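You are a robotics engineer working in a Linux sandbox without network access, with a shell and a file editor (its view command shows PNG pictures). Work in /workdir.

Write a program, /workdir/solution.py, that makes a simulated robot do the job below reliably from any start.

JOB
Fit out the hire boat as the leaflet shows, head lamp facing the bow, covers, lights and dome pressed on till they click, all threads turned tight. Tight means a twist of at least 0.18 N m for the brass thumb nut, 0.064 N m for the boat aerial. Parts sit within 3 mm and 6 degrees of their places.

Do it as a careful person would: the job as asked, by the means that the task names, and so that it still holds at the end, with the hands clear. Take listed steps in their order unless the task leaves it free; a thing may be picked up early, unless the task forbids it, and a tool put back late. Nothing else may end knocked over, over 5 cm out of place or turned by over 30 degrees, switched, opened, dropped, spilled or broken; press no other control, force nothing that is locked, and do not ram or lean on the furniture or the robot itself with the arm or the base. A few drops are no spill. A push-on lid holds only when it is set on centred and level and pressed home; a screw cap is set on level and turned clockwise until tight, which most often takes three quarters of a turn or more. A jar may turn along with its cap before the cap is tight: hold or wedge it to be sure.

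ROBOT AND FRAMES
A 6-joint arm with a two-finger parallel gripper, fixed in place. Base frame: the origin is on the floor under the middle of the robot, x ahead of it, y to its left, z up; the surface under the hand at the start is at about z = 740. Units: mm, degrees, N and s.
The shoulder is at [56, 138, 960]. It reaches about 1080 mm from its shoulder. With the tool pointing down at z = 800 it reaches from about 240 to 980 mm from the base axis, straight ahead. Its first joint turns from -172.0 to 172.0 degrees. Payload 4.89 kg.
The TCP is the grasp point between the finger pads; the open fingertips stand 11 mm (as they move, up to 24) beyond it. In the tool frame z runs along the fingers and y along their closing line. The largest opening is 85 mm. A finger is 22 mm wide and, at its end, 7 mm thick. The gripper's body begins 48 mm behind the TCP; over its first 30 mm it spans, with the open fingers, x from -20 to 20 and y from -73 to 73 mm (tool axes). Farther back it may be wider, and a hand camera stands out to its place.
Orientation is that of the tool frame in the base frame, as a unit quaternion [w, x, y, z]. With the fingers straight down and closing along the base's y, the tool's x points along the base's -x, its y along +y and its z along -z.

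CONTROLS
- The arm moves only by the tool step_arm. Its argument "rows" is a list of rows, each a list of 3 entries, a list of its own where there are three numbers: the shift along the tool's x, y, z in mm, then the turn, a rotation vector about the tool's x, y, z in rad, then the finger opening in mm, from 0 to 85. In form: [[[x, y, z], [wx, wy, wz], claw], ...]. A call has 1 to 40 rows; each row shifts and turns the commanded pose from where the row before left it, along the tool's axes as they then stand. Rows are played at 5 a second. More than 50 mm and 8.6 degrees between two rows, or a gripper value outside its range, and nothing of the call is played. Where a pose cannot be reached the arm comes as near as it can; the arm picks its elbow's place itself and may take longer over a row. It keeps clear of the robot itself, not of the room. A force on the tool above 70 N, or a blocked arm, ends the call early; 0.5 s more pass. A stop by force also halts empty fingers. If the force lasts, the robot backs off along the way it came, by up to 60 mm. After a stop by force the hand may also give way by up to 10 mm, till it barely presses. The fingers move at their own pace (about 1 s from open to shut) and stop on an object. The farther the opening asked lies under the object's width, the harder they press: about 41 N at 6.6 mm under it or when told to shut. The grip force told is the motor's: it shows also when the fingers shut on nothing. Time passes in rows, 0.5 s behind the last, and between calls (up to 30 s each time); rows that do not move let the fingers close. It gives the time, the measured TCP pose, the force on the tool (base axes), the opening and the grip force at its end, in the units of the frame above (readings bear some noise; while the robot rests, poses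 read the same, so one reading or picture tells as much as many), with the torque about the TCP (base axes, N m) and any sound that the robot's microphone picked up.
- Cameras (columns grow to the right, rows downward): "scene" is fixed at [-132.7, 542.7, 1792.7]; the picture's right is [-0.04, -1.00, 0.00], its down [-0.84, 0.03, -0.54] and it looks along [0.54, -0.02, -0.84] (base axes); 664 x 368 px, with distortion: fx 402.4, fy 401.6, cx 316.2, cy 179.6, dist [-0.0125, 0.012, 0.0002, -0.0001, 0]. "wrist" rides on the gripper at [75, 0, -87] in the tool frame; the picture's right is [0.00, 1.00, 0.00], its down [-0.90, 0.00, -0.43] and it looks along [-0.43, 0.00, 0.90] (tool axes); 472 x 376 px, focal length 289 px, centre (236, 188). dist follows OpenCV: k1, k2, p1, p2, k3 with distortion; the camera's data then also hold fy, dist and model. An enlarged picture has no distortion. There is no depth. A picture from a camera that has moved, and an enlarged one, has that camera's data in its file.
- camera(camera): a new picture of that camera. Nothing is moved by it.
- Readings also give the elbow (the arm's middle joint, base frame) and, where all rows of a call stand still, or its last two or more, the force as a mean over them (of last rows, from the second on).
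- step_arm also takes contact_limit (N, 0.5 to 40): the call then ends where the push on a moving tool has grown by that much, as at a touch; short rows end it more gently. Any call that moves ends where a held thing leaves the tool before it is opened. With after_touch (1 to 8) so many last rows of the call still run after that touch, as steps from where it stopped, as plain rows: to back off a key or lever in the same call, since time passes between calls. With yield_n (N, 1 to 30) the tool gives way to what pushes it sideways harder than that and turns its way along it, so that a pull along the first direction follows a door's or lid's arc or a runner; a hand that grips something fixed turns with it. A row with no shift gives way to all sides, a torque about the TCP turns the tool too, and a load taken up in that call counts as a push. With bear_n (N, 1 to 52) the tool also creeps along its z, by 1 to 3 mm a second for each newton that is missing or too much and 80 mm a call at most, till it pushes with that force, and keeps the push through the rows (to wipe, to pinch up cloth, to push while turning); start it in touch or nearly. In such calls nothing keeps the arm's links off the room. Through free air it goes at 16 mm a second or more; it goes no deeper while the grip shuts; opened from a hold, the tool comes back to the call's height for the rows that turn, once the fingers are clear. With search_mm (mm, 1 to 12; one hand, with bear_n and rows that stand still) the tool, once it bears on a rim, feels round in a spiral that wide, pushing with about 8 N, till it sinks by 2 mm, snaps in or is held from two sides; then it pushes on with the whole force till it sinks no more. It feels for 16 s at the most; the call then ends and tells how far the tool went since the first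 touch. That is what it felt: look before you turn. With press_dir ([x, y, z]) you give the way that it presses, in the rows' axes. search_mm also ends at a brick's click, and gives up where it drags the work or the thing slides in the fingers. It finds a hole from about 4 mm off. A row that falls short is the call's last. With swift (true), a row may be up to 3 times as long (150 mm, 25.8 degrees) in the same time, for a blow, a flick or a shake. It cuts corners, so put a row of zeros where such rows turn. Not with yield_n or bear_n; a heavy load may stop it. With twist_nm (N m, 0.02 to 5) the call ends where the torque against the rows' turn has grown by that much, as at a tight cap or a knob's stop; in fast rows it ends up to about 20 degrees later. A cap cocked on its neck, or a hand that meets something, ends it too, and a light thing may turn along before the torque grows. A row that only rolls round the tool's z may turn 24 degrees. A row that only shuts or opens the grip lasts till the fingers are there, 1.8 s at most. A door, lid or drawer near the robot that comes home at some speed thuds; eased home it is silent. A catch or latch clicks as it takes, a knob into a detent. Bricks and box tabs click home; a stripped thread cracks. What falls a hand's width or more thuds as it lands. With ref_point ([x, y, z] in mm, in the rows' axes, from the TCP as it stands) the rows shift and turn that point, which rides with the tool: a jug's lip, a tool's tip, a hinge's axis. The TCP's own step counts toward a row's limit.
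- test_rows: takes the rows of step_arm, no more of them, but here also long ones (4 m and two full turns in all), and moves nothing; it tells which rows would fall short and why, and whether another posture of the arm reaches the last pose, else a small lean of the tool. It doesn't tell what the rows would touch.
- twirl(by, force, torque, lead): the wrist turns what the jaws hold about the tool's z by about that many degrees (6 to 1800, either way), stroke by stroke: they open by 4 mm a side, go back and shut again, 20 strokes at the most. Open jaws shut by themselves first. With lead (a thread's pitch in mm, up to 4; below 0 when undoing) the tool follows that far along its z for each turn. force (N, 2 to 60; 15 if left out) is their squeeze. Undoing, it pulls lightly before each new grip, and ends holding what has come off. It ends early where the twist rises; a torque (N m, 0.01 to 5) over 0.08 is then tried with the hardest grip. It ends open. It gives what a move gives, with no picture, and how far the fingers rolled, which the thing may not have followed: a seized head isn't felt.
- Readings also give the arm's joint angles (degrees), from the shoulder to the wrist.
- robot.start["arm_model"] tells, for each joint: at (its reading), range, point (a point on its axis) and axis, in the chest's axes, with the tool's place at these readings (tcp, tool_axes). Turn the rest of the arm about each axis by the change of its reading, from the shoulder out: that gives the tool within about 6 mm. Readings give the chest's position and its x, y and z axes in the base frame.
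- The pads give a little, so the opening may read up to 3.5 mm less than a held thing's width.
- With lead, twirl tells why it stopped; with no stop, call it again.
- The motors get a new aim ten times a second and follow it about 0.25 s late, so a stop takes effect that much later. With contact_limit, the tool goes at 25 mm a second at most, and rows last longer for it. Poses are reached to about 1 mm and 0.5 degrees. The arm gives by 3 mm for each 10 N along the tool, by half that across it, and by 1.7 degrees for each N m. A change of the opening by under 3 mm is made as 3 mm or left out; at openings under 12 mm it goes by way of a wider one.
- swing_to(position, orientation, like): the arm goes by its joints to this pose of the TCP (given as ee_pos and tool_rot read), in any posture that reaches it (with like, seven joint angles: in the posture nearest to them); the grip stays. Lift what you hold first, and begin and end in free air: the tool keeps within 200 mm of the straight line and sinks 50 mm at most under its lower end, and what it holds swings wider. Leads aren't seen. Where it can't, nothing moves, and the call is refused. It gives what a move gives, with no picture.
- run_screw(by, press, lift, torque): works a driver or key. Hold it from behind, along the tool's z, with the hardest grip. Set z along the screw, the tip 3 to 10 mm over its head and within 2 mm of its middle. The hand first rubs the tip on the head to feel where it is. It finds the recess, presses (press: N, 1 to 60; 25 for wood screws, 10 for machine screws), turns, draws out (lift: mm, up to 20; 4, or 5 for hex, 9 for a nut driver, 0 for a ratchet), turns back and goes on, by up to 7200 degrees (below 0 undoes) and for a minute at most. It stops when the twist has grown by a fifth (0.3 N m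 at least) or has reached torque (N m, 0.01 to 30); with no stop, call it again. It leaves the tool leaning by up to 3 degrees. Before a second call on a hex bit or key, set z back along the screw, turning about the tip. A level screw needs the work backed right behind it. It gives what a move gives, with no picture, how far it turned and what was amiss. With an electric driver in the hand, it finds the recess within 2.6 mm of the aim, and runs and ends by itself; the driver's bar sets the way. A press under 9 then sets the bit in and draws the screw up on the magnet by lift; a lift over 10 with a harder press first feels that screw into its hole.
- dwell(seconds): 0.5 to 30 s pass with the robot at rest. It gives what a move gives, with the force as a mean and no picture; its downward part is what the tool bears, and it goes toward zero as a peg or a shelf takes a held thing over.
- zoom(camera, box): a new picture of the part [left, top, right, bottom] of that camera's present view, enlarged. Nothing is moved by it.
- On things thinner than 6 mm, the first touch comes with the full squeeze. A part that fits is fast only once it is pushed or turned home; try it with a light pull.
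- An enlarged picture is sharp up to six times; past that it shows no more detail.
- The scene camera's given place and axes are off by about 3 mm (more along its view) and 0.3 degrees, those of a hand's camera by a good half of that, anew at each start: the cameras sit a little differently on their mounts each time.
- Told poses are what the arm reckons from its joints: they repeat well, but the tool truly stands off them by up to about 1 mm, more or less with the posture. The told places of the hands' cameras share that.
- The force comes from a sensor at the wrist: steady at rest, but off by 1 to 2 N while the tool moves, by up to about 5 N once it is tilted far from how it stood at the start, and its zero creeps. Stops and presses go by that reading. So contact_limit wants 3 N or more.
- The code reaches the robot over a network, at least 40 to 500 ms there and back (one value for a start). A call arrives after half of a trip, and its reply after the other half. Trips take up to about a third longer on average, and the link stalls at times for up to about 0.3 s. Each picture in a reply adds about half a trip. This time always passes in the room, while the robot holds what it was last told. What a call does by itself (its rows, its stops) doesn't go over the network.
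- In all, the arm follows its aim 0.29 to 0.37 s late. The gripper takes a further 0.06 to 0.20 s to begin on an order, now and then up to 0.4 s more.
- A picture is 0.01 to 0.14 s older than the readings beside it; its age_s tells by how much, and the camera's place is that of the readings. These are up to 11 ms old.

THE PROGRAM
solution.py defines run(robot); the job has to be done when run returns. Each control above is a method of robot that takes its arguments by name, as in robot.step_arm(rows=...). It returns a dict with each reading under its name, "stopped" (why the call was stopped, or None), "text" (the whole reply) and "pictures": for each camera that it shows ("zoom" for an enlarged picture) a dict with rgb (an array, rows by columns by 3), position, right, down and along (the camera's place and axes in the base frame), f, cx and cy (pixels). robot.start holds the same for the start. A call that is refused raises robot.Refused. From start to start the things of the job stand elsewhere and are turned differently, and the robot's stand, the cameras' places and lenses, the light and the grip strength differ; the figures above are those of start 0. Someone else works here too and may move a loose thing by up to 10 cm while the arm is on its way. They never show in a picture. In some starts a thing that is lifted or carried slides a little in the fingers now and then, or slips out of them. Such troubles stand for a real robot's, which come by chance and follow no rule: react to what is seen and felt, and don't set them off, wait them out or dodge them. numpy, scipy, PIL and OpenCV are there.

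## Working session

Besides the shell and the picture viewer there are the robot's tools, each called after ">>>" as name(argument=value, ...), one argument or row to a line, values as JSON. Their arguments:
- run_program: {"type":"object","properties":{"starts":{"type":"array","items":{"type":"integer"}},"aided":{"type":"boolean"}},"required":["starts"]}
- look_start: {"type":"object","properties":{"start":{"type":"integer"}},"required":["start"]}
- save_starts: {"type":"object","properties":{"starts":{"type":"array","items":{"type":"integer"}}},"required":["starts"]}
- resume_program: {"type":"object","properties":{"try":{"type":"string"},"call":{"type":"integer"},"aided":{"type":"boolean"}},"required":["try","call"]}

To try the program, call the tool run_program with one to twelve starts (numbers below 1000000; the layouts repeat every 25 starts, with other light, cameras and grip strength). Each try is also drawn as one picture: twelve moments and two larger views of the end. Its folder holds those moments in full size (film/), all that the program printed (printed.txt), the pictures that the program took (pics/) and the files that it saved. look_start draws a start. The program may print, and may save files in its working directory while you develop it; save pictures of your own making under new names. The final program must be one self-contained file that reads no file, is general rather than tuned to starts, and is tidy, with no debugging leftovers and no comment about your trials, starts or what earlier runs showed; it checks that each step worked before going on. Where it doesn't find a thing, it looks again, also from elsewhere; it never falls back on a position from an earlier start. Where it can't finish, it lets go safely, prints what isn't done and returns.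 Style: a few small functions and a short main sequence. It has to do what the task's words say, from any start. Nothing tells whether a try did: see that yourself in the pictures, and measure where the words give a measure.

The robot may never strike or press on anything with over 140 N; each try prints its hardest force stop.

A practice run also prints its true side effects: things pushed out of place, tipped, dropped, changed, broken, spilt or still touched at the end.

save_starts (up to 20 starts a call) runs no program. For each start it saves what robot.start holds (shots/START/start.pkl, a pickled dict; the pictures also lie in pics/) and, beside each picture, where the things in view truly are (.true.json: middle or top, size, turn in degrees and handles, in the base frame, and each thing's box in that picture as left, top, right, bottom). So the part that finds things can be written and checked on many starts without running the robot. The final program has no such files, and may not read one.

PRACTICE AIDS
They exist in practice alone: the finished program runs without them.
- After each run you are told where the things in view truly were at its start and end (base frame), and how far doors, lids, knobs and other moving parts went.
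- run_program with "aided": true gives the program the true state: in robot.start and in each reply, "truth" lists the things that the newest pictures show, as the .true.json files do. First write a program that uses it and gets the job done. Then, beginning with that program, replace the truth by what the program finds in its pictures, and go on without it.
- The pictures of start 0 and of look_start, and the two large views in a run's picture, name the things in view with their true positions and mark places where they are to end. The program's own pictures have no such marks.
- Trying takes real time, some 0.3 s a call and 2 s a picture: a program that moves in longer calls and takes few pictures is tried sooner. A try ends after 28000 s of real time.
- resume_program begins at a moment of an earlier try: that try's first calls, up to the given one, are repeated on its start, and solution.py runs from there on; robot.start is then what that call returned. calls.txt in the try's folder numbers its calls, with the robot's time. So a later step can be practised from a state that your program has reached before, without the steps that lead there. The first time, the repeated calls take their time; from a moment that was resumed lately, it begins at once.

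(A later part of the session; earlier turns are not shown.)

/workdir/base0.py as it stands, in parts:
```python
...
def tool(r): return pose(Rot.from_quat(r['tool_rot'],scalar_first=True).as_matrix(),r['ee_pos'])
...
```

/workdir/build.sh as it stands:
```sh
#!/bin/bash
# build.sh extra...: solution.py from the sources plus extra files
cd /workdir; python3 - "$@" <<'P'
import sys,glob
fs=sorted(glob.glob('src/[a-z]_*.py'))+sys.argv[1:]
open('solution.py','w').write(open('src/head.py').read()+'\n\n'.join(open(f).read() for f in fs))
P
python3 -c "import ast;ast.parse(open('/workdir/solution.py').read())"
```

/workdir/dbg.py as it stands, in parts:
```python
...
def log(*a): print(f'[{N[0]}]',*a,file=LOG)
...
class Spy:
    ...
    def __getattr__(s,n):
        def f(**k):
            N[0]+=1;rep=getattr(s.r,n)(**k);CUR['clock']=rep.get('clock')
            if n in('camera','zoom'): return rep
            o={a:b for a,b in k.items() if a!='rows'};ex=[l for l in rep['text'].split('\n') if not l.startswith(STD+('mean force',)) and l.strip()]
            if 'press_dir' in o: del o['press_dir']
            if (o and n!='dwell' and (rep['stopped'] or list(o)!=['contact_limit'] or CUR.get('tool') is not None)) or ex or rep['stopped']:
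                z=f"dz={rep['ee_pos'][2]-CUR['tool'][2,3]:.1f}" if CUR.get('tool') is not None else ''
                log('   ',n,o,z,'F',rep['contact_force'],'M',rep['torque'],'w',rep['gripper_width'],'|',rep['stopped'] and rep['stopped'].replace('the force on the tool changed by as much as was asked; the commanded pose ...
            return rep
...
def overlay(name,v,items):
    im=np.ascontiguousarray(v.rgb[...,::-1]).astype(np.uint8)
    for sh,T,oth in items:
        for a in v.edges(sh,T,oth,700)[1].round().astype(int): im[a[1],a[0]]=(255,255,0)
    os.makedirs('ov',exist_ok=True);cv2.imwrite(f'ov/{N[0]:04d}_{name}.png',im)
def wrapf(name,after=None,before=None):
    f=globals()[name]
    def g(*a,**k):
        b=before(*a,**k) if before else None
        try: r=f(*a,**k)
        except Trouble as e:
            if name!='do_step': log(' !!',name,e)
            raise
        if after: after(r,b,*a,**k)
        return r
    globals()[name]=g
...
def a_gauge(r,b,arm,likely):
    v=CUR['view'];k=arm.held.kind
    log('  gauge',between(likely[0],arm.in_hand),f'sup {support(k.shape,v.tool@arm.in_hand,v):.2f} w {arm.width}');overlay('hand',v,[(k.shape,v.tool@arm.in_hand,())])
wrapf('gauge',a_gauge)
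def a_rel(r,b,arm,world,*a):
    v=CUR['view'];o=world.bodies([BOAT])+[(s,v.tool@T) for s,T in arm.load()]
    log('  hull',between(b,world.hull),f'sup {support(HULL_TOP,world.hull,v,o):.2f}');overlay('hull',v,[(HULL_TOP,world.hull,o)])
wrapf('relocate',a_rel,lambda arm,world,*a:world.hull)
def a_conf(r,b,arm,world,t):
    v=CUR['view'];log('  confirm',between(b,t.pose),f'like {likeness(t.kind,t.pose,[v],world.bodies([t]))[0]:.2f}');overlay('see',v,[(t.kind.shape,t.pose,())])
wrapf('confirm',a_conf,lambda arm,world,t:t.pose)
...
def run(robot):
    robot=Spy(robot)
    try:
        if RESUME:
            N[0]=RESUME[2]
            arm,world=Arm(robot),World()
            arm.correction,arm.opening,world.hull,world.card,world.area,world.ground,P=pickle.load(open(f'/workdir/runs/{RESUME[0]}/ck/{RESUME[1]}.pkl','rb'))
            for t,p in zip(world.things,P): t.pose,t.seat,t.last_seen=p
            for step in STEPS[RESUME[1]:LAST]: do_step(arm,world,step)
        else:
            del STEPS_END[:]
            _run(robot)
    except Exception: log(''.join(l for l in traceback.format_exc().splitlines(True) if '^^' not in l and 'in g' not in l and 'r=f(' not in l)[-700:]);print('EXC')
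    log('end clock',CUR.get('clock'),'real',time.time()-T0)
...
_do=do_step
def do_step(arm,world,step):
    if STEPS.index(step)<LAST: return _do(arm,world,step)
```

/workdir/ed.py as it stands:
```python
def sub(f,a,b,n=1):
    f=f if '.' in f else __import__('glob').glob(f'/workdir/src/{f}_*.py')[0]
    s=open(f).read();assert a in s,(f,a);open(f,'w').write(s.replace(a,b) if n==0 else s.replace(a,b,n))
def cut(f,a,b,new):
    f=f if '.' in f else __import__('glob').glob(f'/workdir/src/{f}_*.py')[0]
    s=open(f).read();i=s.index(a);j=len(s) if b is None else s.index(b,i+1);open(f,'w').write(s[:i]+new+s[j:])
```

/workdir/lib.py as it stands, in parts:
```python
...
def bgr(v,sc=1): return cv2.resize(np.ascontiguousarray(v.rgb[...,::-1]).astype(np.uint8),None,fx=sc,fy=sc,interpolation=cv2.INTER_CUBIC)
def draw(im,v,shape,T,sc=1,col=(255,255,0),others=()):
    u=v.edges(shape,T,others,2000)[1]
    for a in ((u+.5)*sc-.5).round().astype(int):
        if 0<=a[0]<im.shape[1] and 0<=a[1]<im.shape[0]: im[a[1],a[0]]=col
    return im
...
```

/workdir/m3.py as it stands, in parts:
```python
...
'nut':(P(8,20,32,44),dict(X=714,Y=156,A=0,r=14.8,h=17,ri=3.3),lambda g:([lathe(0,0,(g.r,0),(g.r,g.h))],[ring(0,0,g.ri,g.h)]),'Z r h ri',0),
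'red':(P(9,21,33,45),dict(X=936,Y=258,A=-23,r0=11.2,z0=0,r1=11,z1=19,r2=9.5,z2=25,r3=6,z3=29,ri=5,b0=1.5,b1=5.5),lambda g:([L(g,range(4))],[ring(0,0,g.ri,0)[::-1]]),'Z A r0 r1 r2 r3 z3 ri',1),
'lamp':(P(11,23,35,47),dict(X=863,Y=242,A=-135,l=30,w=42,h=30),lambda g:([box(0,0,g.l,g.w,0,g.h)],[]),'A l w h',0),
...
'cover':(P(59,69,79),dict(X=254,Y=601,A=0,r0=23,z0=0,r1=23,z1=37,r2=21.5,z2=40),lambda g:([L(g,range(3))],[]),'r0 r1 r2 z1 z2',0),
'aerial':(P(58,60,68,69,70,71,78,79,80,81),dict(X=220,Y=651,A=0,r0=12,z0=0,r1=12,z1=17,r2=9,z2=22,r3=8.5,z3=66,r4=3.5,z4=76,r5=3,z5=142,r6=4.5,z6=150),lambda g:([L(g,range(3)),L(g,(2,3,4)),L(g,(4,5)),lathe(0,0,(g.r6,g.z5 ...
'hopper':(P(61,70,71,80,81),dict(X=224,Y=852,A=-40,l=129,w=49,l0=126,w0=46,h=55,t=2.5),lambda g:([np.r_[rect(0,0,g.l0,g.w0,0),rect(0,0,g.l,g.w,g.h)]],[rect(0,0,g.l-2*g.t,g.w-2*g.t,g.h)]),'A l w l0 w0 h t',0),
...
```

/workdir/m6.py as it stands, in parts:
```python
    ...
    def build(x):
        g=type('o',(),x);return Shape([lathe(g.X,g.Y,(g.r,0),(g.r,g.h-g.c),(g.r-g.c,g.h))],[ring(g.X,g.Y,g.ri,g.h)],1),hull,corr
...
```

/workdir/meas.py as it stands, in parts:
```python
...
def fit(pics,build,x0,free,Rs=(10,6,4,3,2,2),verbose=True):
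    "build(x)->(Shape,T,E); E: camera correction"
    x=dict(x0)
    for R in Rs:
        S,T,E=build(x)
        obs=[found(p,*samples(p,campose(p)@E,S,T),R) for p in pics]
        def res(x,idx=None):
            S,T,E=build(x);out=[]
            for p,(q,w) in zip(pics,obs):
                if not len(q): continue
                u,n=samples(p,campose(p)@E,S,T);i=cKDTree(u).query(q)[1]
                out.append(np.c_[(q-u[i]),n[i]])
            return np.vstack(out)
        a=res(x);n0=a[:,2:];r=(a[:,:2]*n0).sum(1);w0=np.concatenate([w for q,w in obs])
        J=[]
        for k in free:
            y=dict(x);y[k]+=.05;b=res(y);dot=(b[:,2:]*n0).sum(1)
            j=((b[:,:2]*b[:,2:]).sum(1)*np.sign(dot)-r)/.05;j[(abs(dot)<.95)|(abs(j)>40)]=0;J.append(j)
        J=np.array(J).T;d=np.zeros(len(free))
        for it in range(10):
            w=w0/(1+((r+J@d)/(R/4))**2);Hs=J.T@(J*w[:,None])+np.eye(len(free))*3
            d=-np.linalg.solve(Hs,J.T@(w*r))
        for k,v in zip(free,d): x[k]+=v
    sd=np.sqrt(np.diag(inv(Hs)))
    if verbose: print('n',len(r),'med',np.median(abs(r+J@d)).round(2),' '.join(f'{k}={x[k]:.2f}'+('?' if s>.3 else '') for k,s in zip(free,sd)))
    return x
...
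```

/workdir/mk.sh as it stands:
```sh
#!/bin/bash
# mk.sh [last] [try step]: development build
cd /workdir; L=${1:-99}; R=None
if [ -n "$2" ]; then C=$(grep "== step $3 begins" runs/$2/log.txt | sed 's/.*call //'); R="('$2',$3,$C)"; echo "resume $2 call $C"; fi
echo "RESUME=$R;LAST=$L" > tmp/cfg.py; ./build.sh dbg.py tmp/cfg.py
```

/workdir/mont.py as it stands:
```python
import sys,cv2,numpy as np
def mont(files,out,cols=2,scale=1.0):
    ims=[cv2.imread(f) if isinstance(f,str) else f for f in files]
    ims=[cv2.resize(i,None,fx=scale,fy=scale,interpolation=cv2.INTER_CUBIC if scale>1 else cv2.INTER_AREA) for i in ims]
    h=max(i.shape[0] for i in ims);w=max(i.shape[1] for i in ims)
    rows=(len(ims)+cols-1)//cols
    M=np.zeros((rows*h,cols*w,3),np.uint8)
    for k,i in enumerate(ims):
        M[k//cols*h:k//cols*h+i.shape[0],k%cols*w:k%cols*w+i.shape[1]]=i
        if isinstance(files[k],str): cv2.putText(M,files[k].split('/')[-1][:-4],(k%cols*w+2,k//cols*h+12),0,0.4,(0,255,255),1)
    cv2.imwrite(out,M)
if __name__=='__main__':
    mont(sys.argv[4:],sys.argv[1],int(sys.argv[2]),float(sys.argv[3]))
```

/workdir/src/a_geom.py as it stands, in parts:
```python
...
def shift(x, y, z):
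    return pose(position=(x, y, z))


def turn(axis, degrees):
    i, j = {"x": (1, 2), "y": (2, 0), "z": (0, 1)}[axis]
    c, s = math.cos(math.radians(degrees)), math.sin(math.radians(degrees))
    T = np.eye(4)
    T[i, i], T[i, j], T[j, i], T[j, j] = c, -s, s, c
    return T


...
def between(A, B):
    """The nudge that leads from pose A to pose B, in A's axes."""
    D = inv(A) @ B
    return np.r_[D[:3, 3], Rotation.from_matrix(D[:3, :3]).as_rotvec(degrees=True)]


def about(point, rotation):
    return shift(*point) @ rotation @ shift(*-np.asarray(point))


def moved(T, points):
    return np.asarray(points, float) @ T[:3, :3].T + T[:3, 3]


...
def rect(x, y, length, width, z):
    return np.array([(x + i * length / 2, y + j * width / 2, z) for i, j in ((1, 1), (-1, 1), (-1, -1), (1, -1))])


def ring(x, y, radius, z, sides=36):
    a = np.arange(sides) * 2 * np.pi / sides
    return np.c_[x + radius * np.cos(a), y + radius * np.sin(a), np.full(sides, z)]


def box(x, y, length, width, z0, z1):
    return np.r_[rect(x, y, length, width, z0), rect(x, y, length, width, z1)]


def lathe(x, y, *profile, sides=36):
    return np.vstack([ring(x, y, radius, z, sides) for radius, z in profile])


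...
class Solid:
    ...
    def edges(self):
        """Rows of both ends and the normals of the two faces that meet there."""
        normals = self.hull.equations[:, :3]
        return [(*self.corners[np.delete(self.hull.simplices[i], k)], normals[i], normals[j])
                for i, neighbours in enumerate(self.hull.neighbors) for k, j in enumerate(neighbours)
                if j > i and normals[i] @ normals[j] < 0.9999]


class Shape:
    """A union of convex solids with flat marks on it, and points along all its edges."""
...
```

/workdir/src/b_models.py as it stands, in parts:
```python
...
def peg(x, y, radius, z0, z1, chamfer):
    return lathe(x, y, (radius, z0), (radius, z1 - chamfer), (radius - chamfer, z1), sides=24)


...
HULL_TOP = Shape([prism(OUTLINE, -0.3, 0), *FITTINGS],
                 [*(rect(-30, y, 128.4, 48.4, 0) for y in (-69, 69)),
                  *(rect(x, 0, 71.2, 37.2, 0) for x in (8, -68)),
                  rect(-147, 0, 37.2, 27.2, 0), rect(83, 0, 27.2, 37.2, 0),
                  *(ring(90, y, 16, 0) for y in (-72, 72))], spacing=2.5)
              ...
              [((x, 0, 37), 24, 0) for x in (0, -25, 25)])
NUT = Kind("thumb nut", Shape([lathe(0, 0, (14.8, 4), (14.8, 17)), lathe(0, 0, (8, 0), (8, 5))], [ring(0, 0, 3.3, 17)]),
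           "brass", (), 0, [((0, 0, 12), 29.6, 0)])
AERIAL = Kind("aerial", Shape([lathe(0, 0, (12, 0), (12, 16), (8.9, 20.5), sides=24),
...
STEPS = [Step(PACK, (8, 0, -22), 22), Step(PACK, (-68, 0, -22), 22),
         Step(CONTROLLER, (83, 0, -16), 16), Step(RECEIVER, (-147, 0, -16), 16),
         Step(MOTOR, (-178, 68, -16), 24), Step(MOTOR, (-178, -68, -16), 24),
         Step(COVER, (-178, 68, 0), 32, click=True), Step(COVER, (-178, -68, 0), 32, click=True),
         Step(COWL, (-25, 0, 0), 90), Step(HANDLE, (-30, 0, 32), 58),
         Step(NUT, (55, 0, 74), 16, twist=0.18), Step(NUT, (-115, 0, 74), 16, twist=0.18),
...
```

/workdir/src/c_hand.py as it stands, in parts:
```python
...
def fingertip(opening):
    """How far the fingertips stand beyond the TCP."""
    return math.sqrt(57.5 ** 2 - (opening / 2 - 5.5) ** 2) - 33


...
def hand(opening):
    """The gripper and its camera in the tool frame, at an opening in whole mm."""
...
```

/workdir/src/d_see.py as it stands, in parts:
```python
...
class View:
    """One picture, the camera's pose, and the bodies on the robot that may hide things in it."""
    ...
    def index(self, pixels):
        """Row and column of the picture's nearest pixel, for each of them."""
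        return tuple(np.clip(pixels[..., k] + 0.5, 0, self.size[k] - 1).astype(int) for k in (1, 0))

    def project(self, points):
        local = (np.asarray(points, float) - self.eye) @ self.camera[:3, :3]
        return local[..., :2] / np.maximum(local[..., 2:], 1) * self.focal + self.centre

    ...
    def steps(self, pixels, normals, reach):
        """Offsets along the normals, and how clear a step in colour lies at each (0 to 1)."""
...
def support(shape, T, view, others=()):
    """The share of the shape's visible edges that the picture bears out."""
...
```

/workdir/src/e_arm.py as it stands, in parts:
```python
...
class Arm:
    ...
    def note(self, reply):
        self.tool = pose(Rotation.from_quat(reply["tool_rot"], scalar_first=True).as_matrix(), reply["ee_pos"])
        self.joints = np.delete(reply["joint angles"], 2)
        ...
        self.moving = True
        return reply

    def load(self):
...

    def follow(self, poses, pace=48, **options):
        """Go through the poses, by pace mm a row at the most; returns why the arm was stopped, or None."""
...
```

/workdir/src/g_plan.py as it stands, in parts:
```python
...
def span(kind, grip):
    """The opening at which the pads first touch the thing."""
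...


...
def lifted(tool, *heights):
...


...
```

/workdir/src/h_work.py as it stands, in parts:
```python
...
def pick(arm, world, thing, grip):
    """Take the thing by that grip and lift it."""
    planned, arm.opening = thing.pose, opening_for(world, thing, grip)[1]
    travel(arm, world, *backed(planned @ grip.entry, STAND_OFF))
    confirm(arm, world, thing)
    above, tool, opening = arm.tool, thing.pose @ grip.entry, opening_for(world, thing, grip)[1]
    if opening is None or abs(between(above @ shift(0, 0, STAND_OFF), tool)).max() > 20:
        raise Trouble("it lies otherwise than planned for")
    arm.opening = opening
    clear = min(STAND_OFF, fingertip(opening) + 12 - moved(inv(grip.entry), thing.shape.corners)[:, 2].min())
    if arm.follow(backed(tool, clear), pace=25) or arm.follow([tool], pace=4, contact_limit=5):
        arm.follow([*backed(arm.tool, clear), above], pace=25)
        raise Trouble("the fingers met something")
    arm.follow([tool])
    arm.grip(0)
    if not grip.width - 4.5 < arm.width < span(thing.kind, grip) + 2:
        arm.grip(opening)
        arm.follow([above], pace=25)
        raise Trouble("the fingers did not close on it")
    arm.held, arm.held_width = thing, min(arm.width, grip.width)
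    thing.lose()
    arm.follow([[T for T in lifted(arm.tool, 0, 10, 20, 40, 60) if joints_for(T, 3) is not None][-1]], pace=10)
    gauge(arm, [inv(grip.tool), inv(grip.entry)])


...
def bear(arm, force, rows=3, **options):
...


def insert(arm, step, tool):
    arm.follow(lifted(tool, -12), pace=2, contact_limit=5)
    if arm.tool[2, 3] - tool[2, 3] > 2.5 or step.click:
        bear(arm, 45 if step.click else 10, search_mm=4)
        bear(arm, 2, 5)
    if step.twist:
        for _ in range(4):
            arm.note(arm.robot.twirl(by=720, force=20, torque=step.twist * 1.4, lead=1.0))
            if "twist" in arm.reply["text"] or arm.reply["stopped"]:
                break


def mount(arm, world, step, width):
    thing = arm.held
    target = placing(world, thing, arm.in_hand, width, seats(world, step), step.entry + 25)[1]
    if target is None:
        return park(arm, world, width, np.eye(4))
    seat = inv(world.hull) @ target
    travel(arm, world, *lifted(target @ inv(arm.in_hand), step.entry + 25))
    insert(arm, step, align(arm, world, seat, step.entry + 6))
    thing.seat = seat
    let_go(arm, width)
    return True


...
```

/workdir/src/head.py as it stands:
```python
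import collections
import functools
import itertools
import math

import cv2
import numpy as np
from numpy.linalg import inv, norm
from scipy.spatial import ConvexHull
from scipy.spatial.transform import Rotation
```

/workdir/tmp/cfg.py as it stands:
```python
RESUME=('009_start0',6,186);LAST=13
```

```bash
cd /workdir && python3 - <<'P'
from ed import *
sub('b','lathe(0, 0, (14.8, 4), (14.8, 17)), lathe(0, 0, (8, 0), (8, 5))], [ring(0, 0, 3.3, 17)]','lathe(0, 0, (14.5, 4), (14.5, 17)), lathe(0, 0, (8, 0), (8, 5))], [ring(0, 0, 3.25, 17)]')
sub('b','[((0, 0, 12), 29.6, 0)]','[((0, 0, 12), 29.3, 0)]')
cut('h','def insert(','def mount(','''def insert(arm, step, tool):
    arm.follow(lifted(tool, -12), pace=2, contact_limit=5)
    if arm.tool[2, 3] - tool[2, 3] > (7 if step.twist else 4 if step.click else 2.5):
        bear(arm, 10, search_mm=4)
        bear(arm, 2, 5)
    if step.click:
        for force in (15, 30, 48):
            bear(arm, force, 5)
        bear(arm, 2, 5)
    if step.twist:
        for _ in range(2):
            arm.note(arm.robot.twirl(by=1800, force=20, torque=step.twist * 1.4, lead=0.8))
            if arm.reply["stopped"]:
                break


''')
sub('h','''< span(thing.kind, grip) + 2:
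''','''< span(thing.kind, grip) + 3:
''')
sub('dbg.py',"log('  gauge',between(likely[0],arm.in_hand),f'sup {support(k.shape,v.tool@arm.in_hand,v):.2f} w {arm.width}');overlay('hand',v,[(k.shape,v.tool@arm.in_hand,())])",
 """P=shift(0,0,fingertip(arm.width)-8);d=between(P,arm.in_hand@inv(likely[0])@P)
    if len(likely)>1 or abs(d).max()>.6: log('  gauge'+'*'*(len(likely)>1),d,f'sup {support(k.shape,v.tool@arm.in_hand,v):.2f} w {arm.width}')
    overlay('hand',v,[(k.shape,v.tool@arm.in_hand,())]);keep('hand',v,k.name,likely[0],arm.in_hand,arm.width,len(likely)>1)""")
sub('dbg.py',"def wrapf(","""def keep(name,v,*a):
    os.makedirs('dat',exist_ok=True);p=dict(rgb=v.rgb.astype(np.uint8),position=v.told[:3,3],right=v.told[:3,0],down=v.told[:3,1],along=v.told[:3,2],f=v.focal,cx=v.centre[0]+.5,cy=v.centre[1]+.5)
    pickle.dump((p,inv(v.told)@v.camera,*a),open(f'dat/{N[0]:04d}_{name}.pkl','wb'))
def wrapf(""")
sub('dbg.py',"log('  hull',between(b,world.hull),f'sup {support(HULL_TOP,world.hull,v,o):.2f}');","d=between(b,world.hull);su=support(HULL_TOP,world.hull,v,o)\n    if abs(d).max()>.6 or su<.65: log('  hull',d,f'sup {su:.2f}')\n    keep('hull',v,world.hull);")
sub('dbg.py',"overlay('see',v,[(t.kind.shape,t.pose,())])","overlay('see',v,[(t.kind.shape,t.pose,())]);keep('see',v,t.kind.name,t.pose)")
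sub('dbg.py',"log(' !!',name,e)","log(' !!',name,e,'w',CUR.get('w'))")
sub('dbg.py',"CUR['clock']=rep.get('clock')","CUR['clock']=rep.get('clock') or CUR.get('clock')")
sub('dbg.py',"            o={a:b for","            CUR['w']=(CUR.get('w',[])+[rep['gripper_width']])[-3:]\n            o={a:b for")
sub('dbg.py',"for step in STEPS[RESUME[1]:LAST]: do_step(arm,world,step)","for step in STEPS[RESUME[1]:]: do_step(arm,world,step)")
sub('dbg.py',"    if STEPS.index(step)<LAST: return _do(arm,world,step)","""    if STEPS.index(step) in ONLY:
        try: return _do(arm,world,step)
        except Trouble as e:
            if arm.held: raise
            log('GAVE UP',e)""")
open('mk.sh','w').write('''#!/bin/bash
# mk.sh [only] [try step]: development build
cd /workdir; L=${1:-range(19)}; R=None
if [ -n "$2" ]; then C=$(grep "== step $3 begins" runs/$2/log.txt | sed 's/.*call //'); R="('$2',$3,$C)"; echo "resume $2 call $C"; fi
echo "RESUME=$R;ONLY=$L" > tmp/cfg.py; ./build.sh dbg.py tmp/cfg.py
''')
P
./mk.sh "[6,7,8,12,13,14,15,16,17,18]" 009_start0 6
```

```text
resume 009_start0 call 186
```

>>> resume_program(
  try="009_start0",
  call=186,
  aided=true,
)

```text
start 0: the program ran to its end; ended at 626 s after 193 calls; force stops 0; side effects: hb lamp is still touched; picture: runs/012_start0/film.png
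truly, at the start (base frame, mm): hire boat hull middle [562.0, 421.0, 827.0], turned -45.0 degrees; boat power pack middle [947.0, 165.0, 763.0], turned -36.0 degrees; boat power pack middle [760.0, 71.0, 763.0], turned 134.0 degrees; radio receiver middle [764.0, 451.0, 760.0], turned -1.0 degrees; speed controller middle [635.0, 578.0, 760.0], turned 18.0 degrees; drive motor middle [111.0, 576.0, 764.0], turned -166.0 degrees; drive motor middle [176.0, 705.0, 764.0], turned -124.0 degrees; bait hopper middle [224.0, 852.0, 767.0], turned -40.0 degrees; bait hopper middle [512.0, 781.0, 767.0], turned 165.0 degrees; boat cowl middle [338.0, 388.0, 761.0], turned 133.0 degrees; boat handle middle [559.0, 154.0, 761.0], turned 144.0 degrees; motor cover middle [393.0, 710.0, 760.0], turned 7.0 degrees; motor cover middle [254.0, 601.0, 760.0], turned -36.0 degrees; brass thumb nut middle [809.0, 139.0, 748.0], turned 103.0 degrees; brass thumb nut middle [714.0, 156.0, 748.0], turned 20.0 degrees; red side light middle [949.0, 252.0, 751.0], turned -23.0 degrees
truly, at the end (base frame, mm): hire boat hull middle [563.0, 421.0, 827.0], turned -45.0 degrees; bait hopper middle [485.0, 402.0, 841.0], turned 134.0 degrees; bait hopper middle [591.0, 490.0, 827.0], turned -46.0 degrees; boat cowl middle [546.0, 437.0, 846.0], turned -45.0 degrees; boat handle middle [559.0, 154.0, 761.0], turned 144.0 degrees; motor cover middle [390.0, 499.0, 845.0], turned -1.0 degrees; motor cover middle [486.0, 595.0, 845.0], turned -60.0 degrees; brass thumb nut middle [809.0, 139.0, 748.0], turned 103.0 degrees; brass thumb nut middle [714.0, 156.0, 748.0], turned 20.0 degrees; red side light middle [949.0, 252.0, 751.0], turned -23.0 degrees; green side light middle [876.0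, 304.0, 751.0], turned -51.0 degrees; head lamp middle [848.0, 246.0, 815.0], turned -42.0 degrees; boat aerial middle [417.0, 568.0, 903.0], turned 22.0 degrees; leaflet middle [907.0, 502.0, 873.0], turned -46.0 degrees
head lamp: there is no place to set it down
EXC
```

```bash
cd /workdir && grep -v "== step" runs/012_start0/log.txt | cut -c1-300
```

```text
[187] motor cover at [254.7 600.  740. ] mount tilt 0 cost 0 skew 0 clock None real 1
[191]   confirm [-1.1  0.4  0.   0.   0.   0. ] like 0.70
[198]   gauge* [-0.2  0.1  0.7  0.  -2.6  0. ] sup 0.90 w 45.6
[208]     step_arm {'contact_limit': 5} dz=1.7 F [-0.5, -0.3, 1.7] M [-0.01, 0.04, -0.01] w 45.6 | stopped in row 23: CONTACT | 
[209]     step_arm {'bear_n': 15} dz=-0.1 F [-2.8, -2.5, 14.8] M [0.02, 0.11, -0.07] w 45.2 | None | heard: snap
[210]     step_arm {'bear_n': 30} dz=-1.0 F [-5.5, -4.5, 29.1] M [-0.09, 0.1, -0.08] w 45.2 | None | 
[211]     step_arm {'bear_n': 48} dz=-10.6 F [-4.5, -1.2, 40.6] M [-0.1, 0.13, -0.06] w 44.9 | None | 
[212]     step_arm {'bear_n': 2} dz=-11.0 F [0.1, 0.7, 4.1] M [0.29, -0.16, -0.01] w 44.9 | None | 
[215] motor cover at [393.1 709.2 740. ] mount tilt 0 cost 0 skew 0 clock 320.4 real 56
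[219]   confirm [-0.8  0.2  0.   0.   0.   0. ] like 0.69
[226]   gauge* [-0.7  0.1  0.1 -0.  -2.5 -0. ] sup 0.85 w 45.6
[236]     step_arm {'contact_limit': 5} dz=2.3 F [-0.1, -0.5, 0.6] M [0.0, 0.04, -0.02] w 45.2 | stopped in row 22: CONTACT | 
[237]     step_arm {'bear_n': 15} dz=1.3 F [-2.6, -3.1, 15.3] M [0.03, 0.04, -0.01] w 45.2 | None | 
[238]     step_arm {'bear_n': 30} dz=0.3 F [-8.5, -6.2, 30.0] M [0.0, 0.02, -0.06] w 45.2 | None | heard: snap
[239]     step_arm {'bear_n': 48} dz=-6.6 F [-6.6, -3.6, 40.0] M [-0.16, 0.13, -0.07] w 45.2 | None | 
[240]     step_arm {'bear_n': 2} dz=-6.6 F [-0.1, 3.3, 1.5] M [0.09, -0.13, -0.04] w 45.2 | None | 
[243] cowl at [337.8 387.6 740. ] mount tilt 0 cost 0 skew 0 clock 358.7 real 112
[247]   confirm [ 0.5 -0.2  0.   0.   0.   0.1] like 0.84
[254]   gauge* [-0.6 -0.  -1.6  0.  -0.2 -0. ] sup 0.87 w 54.0
[264]     step_arm {'contact_limit': 5} dz=16.0 F [0.3, -0.4, -0.4] M [0.08, 0.06, -0.01] w 54.0 | None | 
[265]     step_arm {'contact_limit': 5} dz=0.5 F [0.3, 0.1, 0.3] M [0.05, 0.15, -0.02] w 54.0 | stopped in row 11: CONTACT | 
[268] aerial at [216.1 649.4 740. ] mount tilt 0 cost 0 skew 0 clock 401.1 real 166
[272]   confirm [0.1 0.4 0.  0.  0.  0. ] like 0.80
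[279]   gauge* [ 2.5  0.  -3.1  0.  -1.1  0. ] sup 0.82 w 8.1
[297]     step_arm {'contact_limit': 5} dz=5.2 F [0.4, 0.2, 0.5] M [-0.01, -0.04, -0.02] w 8.1 | stopped in row 9: CONTACT | 
[298]     twirl {'by': 1800, 'force': 20, 'torque': 0.0896, 'lead': 0.8} dz=2.6 F [0.3, -0.4, 0.2] M [0.06, 0.02, -0.03] w 13.3 | None | fingers rolled: 1050.0 / strokes: 7
[299]     twirl {'by': 1800, 'force': 20, 'torque': 0.0896, 'lead': 0.8} dz=2.7 F [0.5, 0.0, -0.1] M [0.01, 0.07, -0.02] w 13.3 | the twist at the wrist rose to the torque asked for | fingers rolled: 39.0 / strokes: 2
[302] hopper at [512.6 780.6 740. ] mount tilt 0 cost 2 skew 0 clock 524.4 real 362
[306]   confirm [ 1.4 -0.1  0.   0.   0.   0.3] like 0.56
[313]   gauge* [ 0.4 -0.2  1.5 -1.  -0.  -0.1] sup 0.74 w 2.9
[316]   gauge [-0.2  0.4 -2.4 -1.7 -0.5 -0.2] sup 0.87 w 2.9
[317]   hull [ 0.7  0.5  0.1 -0.1 -0.3 -0.2] sup 0.59
[320]   gauge [ 0.   0.2 -0.7 -0.7  0.1  0.1] sup 0.88 w 2.9
[324]   gauge [-0.  -0.1  0.6  0.6  0.1 -0.1] sup 0.84 w 2.9
[329]   hull [ 1.4 -0.1 -0.6 -0.   0.  -0.2] sup 0.82
[331]     step_arm {'contact_limit': 5} dz=-3.7 F [0.5, -0.4, 0.6] M [0.07, -0.01, 0.02] w 2.9 | stopped in row 18: CONTACT | 
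[334] hopper at [223.4 851.5 740. ] mount tilt 0 cost 0 skew 0 clock 565.1 real 412
[338]   confirm [0.  0.4 0.  0.  0.  0.2] like 0.49
[345]   gauge* [ 0.1 -0.2 -0.  -1.7 -0.8 -0.2] sup 0.83 w 2.9
[349]   hull [-2.6 -0.8  0.2  0.   0.2 -0.1] sup 0.83
[353]   hull [-2.2  0.8 -0.4  0.2 -0.  -0.6] sup 0.93
[357]   hull [-2.7 -0.3 -1.4  0.1 -0.   0. ] sup 0.90
[360]   gauge [ 0.8 -0.6 -2.2  1.9  1.   0.2] sup 0.78 w 2.9
[361]   hull [-0.1  0.1  1.4 -0.1  0.  -0.2] sup 0.62
[363]     step_arm {'contact_limit': 5} dz=23.8 F [0.2, 0.1, 0.4] M [-0.02, -0.03, 0.0] w 2.9 | stopped in row 4: CONTACT | 
[364]     step_arm {'bear_n': 10, 'search_mm': 4} dz=13.2 F [0.3, 0.0, 0.0] M [0.0, -0.01, -0.03] w 2.9 | stopped in row 3: it sank and bears again, or is held from two sides; the commanded pose is now the measured one | the tool went since the first touch: [1.5, -0.3, -10.3]
[365]     step_arm {'bear_n': 2} dz=13.0 F [0.9, -0.3, 2.5] M [0.1, 0.12, -0.04] w 2.9 | None | 
[368] head lamp at [846.  245.7 740. ] mount tilt 0 cost 0 skew 0 clock 611.4 real 480
[372]   confirm [-1.5 -1.4  0.   0.   0.  -3.9] like 0.64
[379]   gauge* [ 2.4  0.1 -3.4  0.  -0.7 -0. ] sup 0.92 w 42.0
[379] Traceback (most recent call last):
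  File "solution.py", line 1287, in run
    for step in STEPS[RESUME[1]:]: do_step(arm,world,step)
  File "solution.py", line 1297, in do_step
    try: return _do(arm,world,step)
  File "solution.py", line 1193, in do_step
    elif mount(arm, world, step, grip.width):
  File "solution.py", line 1176, in mount
    return park(arm, world, width, np.eye(4))
  File "solution.py", line 1129, in park
    raise Trouble("there is no place to set it down")
<run_path>.Trouble: there is no place to set it down

[379] end clock 625.9 real 496.695335149765
```

```bash
cd /workdir && o=runs/012_start0/ov; python3 mont.py tmp/m.png 3 1 $o/0279_hand.png $o/0306_see.png $o/0313_hand.png $o/0317_hull.png $o/0329_hull.png $o/0353_hull.png $o/0361_hull.png $o/0372_see.png $o/0379_hand.png
```

```text
(no output)
```

View /workdir/tmp/m.png

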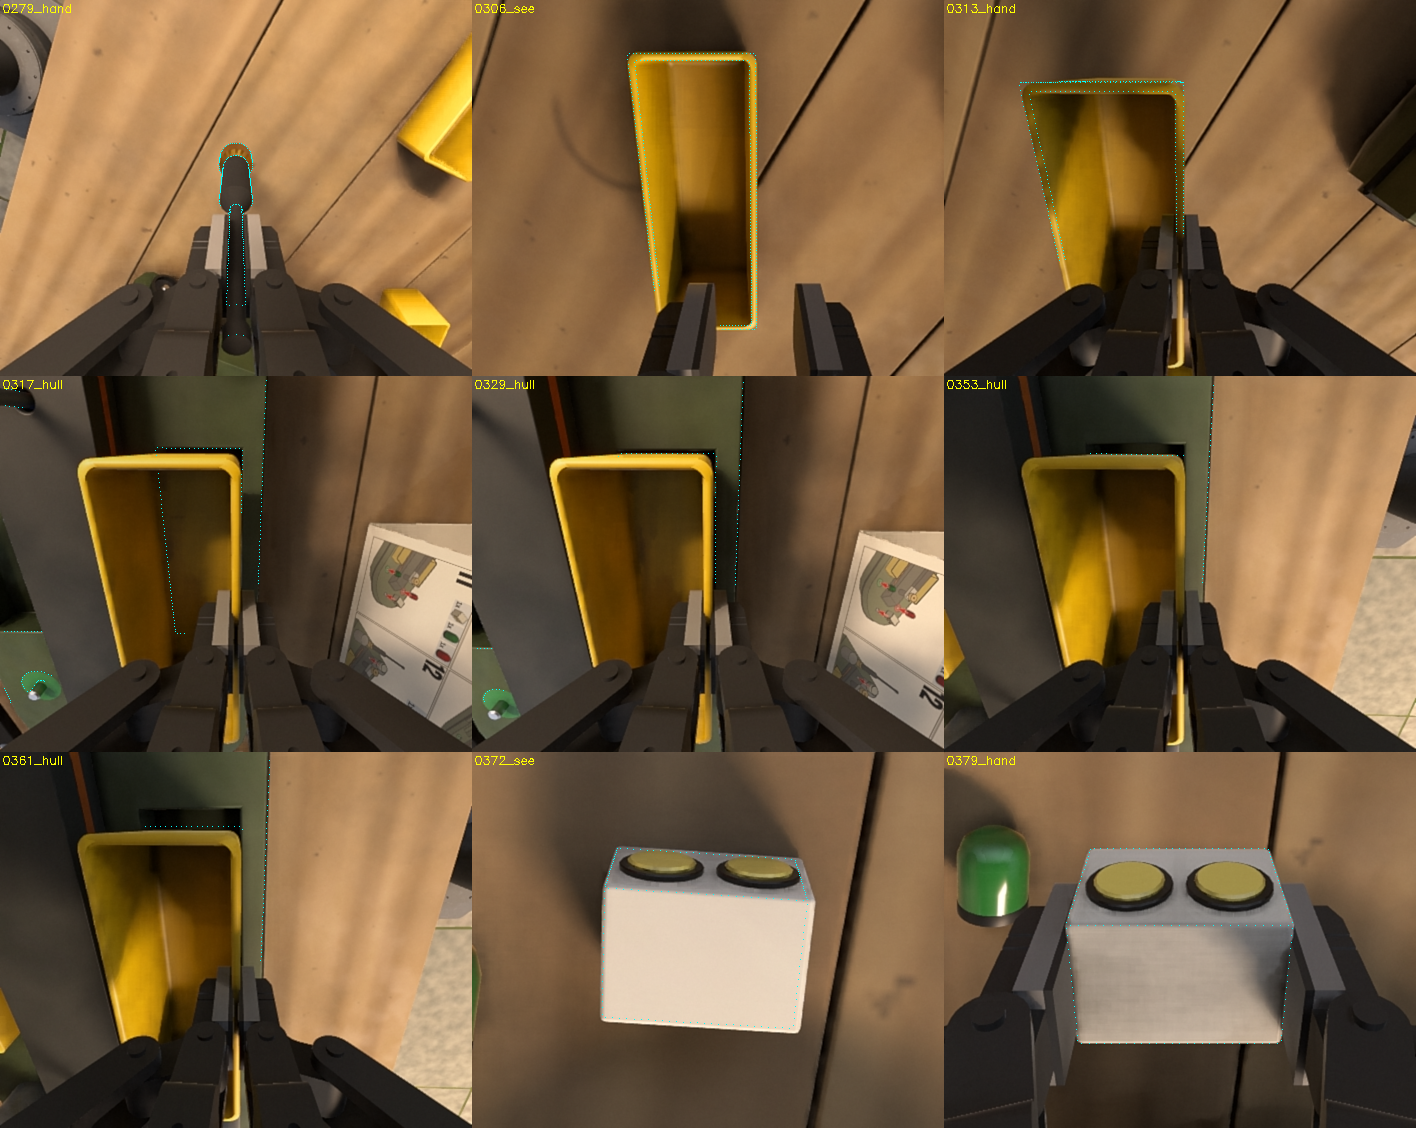

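```bash
cd /workdir && cat > mfit.py <<'P'
# joint fit of model dimensions to saved 'see' and first 'hand' pictures
from lib import *
from scipy.spatial import cKDTree
def L(g,n,sides=36): return lathe(0,0,*[(getattr(g,f'r{i}'),getattr(g,f'z{i}')) for i in n],sides=sides)
def lens(g,y,r,x0,x1): return moved(shift(0,y,g.lz)@turn('y',90),lathe(0,0,(r,x0),(r,x1),sides=24))
J={
'head lamp':(dict(l=29,w=42,h=31),lambda g:([box(0,0,g.l,g.w,0,g.h)],[]),'l w h'),
'motor cover':(dict(r0=23,z0=0,r1=23,z1=38.5,r2=21.5,z2=40),lambda g:([L(g,range(3))],[]),'r0 r1 z1 r2'),
'aerial':(dict(r0=12,z0=0,r1=12,z1=16,r2=8.9,z2=20.5,r3=8.9,z3=70.5,r4=4,z4=81,r5=4,z5=146,r6=5,z6=155),lambda g:([L(g,range(3),24),L(g,(2,3,4),24),L(g,(4,5),16),lathe(0,0,(g.r6,g.z5),(g.r6,g.z6-2),(g.r6-2,g.z6),sides=16)],[]),'r0 r1 z1 r2 z2 r3 z3 z4 z5 r6'),
'hopper':(dict(l=130,w=50,l0=121,w0=43,h=54.5,t=2.9),lambda g:([np.r_[rect(0,0,g.l0,g.w0,0),rect(0,0,g.l,g.w,g.h)]],[rect(0,0,g.l-2*g.t,g.w-2*g.t,g.h)]),'l w h t'),
'thumb nut':(dict(r=14.5,h=17,h0=4,ri=3.25),lambda g:([lathe(0,0,(g.r,g.h0),(g.r,g.h))],[ring(0,0,g.ri,g.h)]),'r h0 ri'),
'dome':(dict(r0=18,z0=0,r1=18,z1=8,r2=16,z2=14,r3=11,z3=20,r4=4,z4=23),lambda g:([L(g,range(5))],[]),'r0 r1 r2 r3 r4'),
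'light':(dict(r0=11.5,z0=0,r1=11.5,z1=19,r2=10.2,z2=24.5,r3=7,z3=28,r4=3,z4=29),lambda g:([L(g,range(5),24)],[]),'r0 r1 r2 r3'),
'cowl':(dict(a=-145,b=155,c=134,w=54,w1=54,h=32,h0=9,s=85,ri=4.1,px=-126,pr=4.6,ph=42),lambda g:([np.r_[box((g.a+g.b)/2,0,g.b-g.a,g.w,0,g.h0),rect((g.a+g.c)/2,0,g.c-g.a,g.w1,g.h)],peg(g.px,0,g.pr,g.h-1,g.ph,1.3)],[ring(s,0,g.ri,g.h) for s in (g.s,-g.s)]),'a b c w1 h ri px'),
}
name=sys.argv[1];x,sh,free=J[name];free=free.split();obs=[]
for a in sys.argv[2:]:
    if '=' in a: k,v=a.split('=');x[k]=float(v)
    elif a.startswith('+'): free=a[1:].split(',')
    else:
        for f in sorted(glob.glob(f'runs/{a}/dat/*_[sh][ea][en]*.pkl')):
            d=pickle.load(open(f,'rb'))
            if name not in d[2]: continue
            if 'see' in f: obs.append([View(d[0],d[1]),d[3],np.zeros(3),'see',f])
            elif d[6] and norm(between(d[3],d[4]))<7:
                v=View(d[0],d[1],[(hand(round(d[5])),np.eye(4))]);obs.append([v,v.tool@d[3],np.zeros(3),'hand',f])
def T_of(o,p): 
    c=o[1][:3,3];return shift(p[0],p[1],0)@about(c,turn('z',p[2]))@o[1]
def mk(x): return Shape(*sh(type('o',(),x)),1)
def samples(o,S,p):
    _,u,n,sc=o[0].edges(S,T_of(o,p),(),3000);return u,n,sc
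for R,fr in ((3,[]),(2,[]),(1.5,free),(1,free),(.7,free),(.5,free),(.5,free)):
    S=mk(x);Ss=[mk({**x,k:x[k]+.05}) for k in fr];H=np.eye(len(fr)+3*len(obs))*3;g=np.zeros(len(H));res=[]
    for i,o in enumerate(obs):
        u,n,sc=samples(o,S,o[2]);span=max(2,R/np.median(sc));off,st=o[0].steps(u,n,span)
        k=(st*np.exp(-.5*(off/span*1.5)**2)).argmax(1);s=st[np.arange(len(k)),k];r=off[k];w=s*(s>.15)/(1+(r/span*2.5)**2)*min(1,300/len(u))
        Jm=np.zeros((len(u),len(H)))
        def d(S2,p):
            u2,n2,_=samples(o,S2,p);j=cKDTree(u2).query(u)[1];v=((u2[j]-u)*n2[j]).sum(1)*np.sign((n2[j]*n).sum(1))/.05;v[(abs((n2[j]*n).sum(1))<.95)|(abs(v)>1.6/sc*(1+S.radius/50))]=0;return v
        for j,S2 in enumerate(Ss): Jm[:,j]=d(S2,o[2])
        for j in range(3): Jm[:,len(fr)+3*i+j]=d(S,o[2]+np.eye(3)[j]*.05)
        H+=Jm.T@(Jm*w[:,None]);g+=Jm.T@(w*r);res.append((w*abs(r)*sc).sum()/w.sum())
    dx=np.linalg.solve(H,g)
    for j,k in enumerate(fr): x[k]+=dx[j]
    for i,o in enumerate(obs): o[2]=o[2]+dx[len(fr)+3*i:][:3]
sd=np.sqrt(np.diag(inv(H)))
print(name,len(obs),' '.join(f'{k}={x[k]:.2f}'+'?'*int(s>.15) for k,s in zip(free,sd)),'res',np.array(res))
S=mk(x);sel=obs[::max(1,len(obs)//4)][:4] if len(obs)<5 else obs[:2]+obs[-2:]
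ims=[]
for o in sel:
    im=draw(bgr(o[0],2),o[0],S,T_of(o,o[2]),2);u=o[0].project(moved(T_of(o,o[2]),S.corners))*2;a=np.clip(u.min(0)-20,0,None).astype(int);b=(u.max(0)+20).astype(int)
    im=im[a[1]:b[1],a[0]:b[0]];k=min(380/im.shape[0],380/im.shape[1]);ims.append(cv2.resize(im,None,fx=k,fy=k,interpolation=cv2.INTER_AREA if k<1 else cv2.INTER_CUBIC))
mont(ims,f'tmp/fit_{name.split()[-1]}.png',4)
P
for n in "head lamp" "motor cover" aerial hopper; do python3 mfit.py "$n" 012_start0; done; python3 - <<'P'
from mont import mont
import cv2
mont([cv2.imread(f'tmp/fit_{n}.png') for n in ('lamp','cover','aerial','hopper')],'tmp/m.png',1)
P
```

```text
head lamp 2 l=29.07 w=41.79 h=30.57 res [0.05 0.04]
motor cover 4 r0=23.06 r1=23.04 z1=37.12 r2=20.46 res [0.07 0.08 0.07 0.09]
aerial 2 r0=12.11 r1=11.84 z1=15.97? r2=9.27 z2=20.69? r3=8.94 z3=69.02? z4=82.12? z5=145.57? r6=4.35 res [0.16 0.07]
hopper 4 l=131.90? w=50.88 h=50.83? t=2.69 res [0.1  0.17 0.17 0.15]
```

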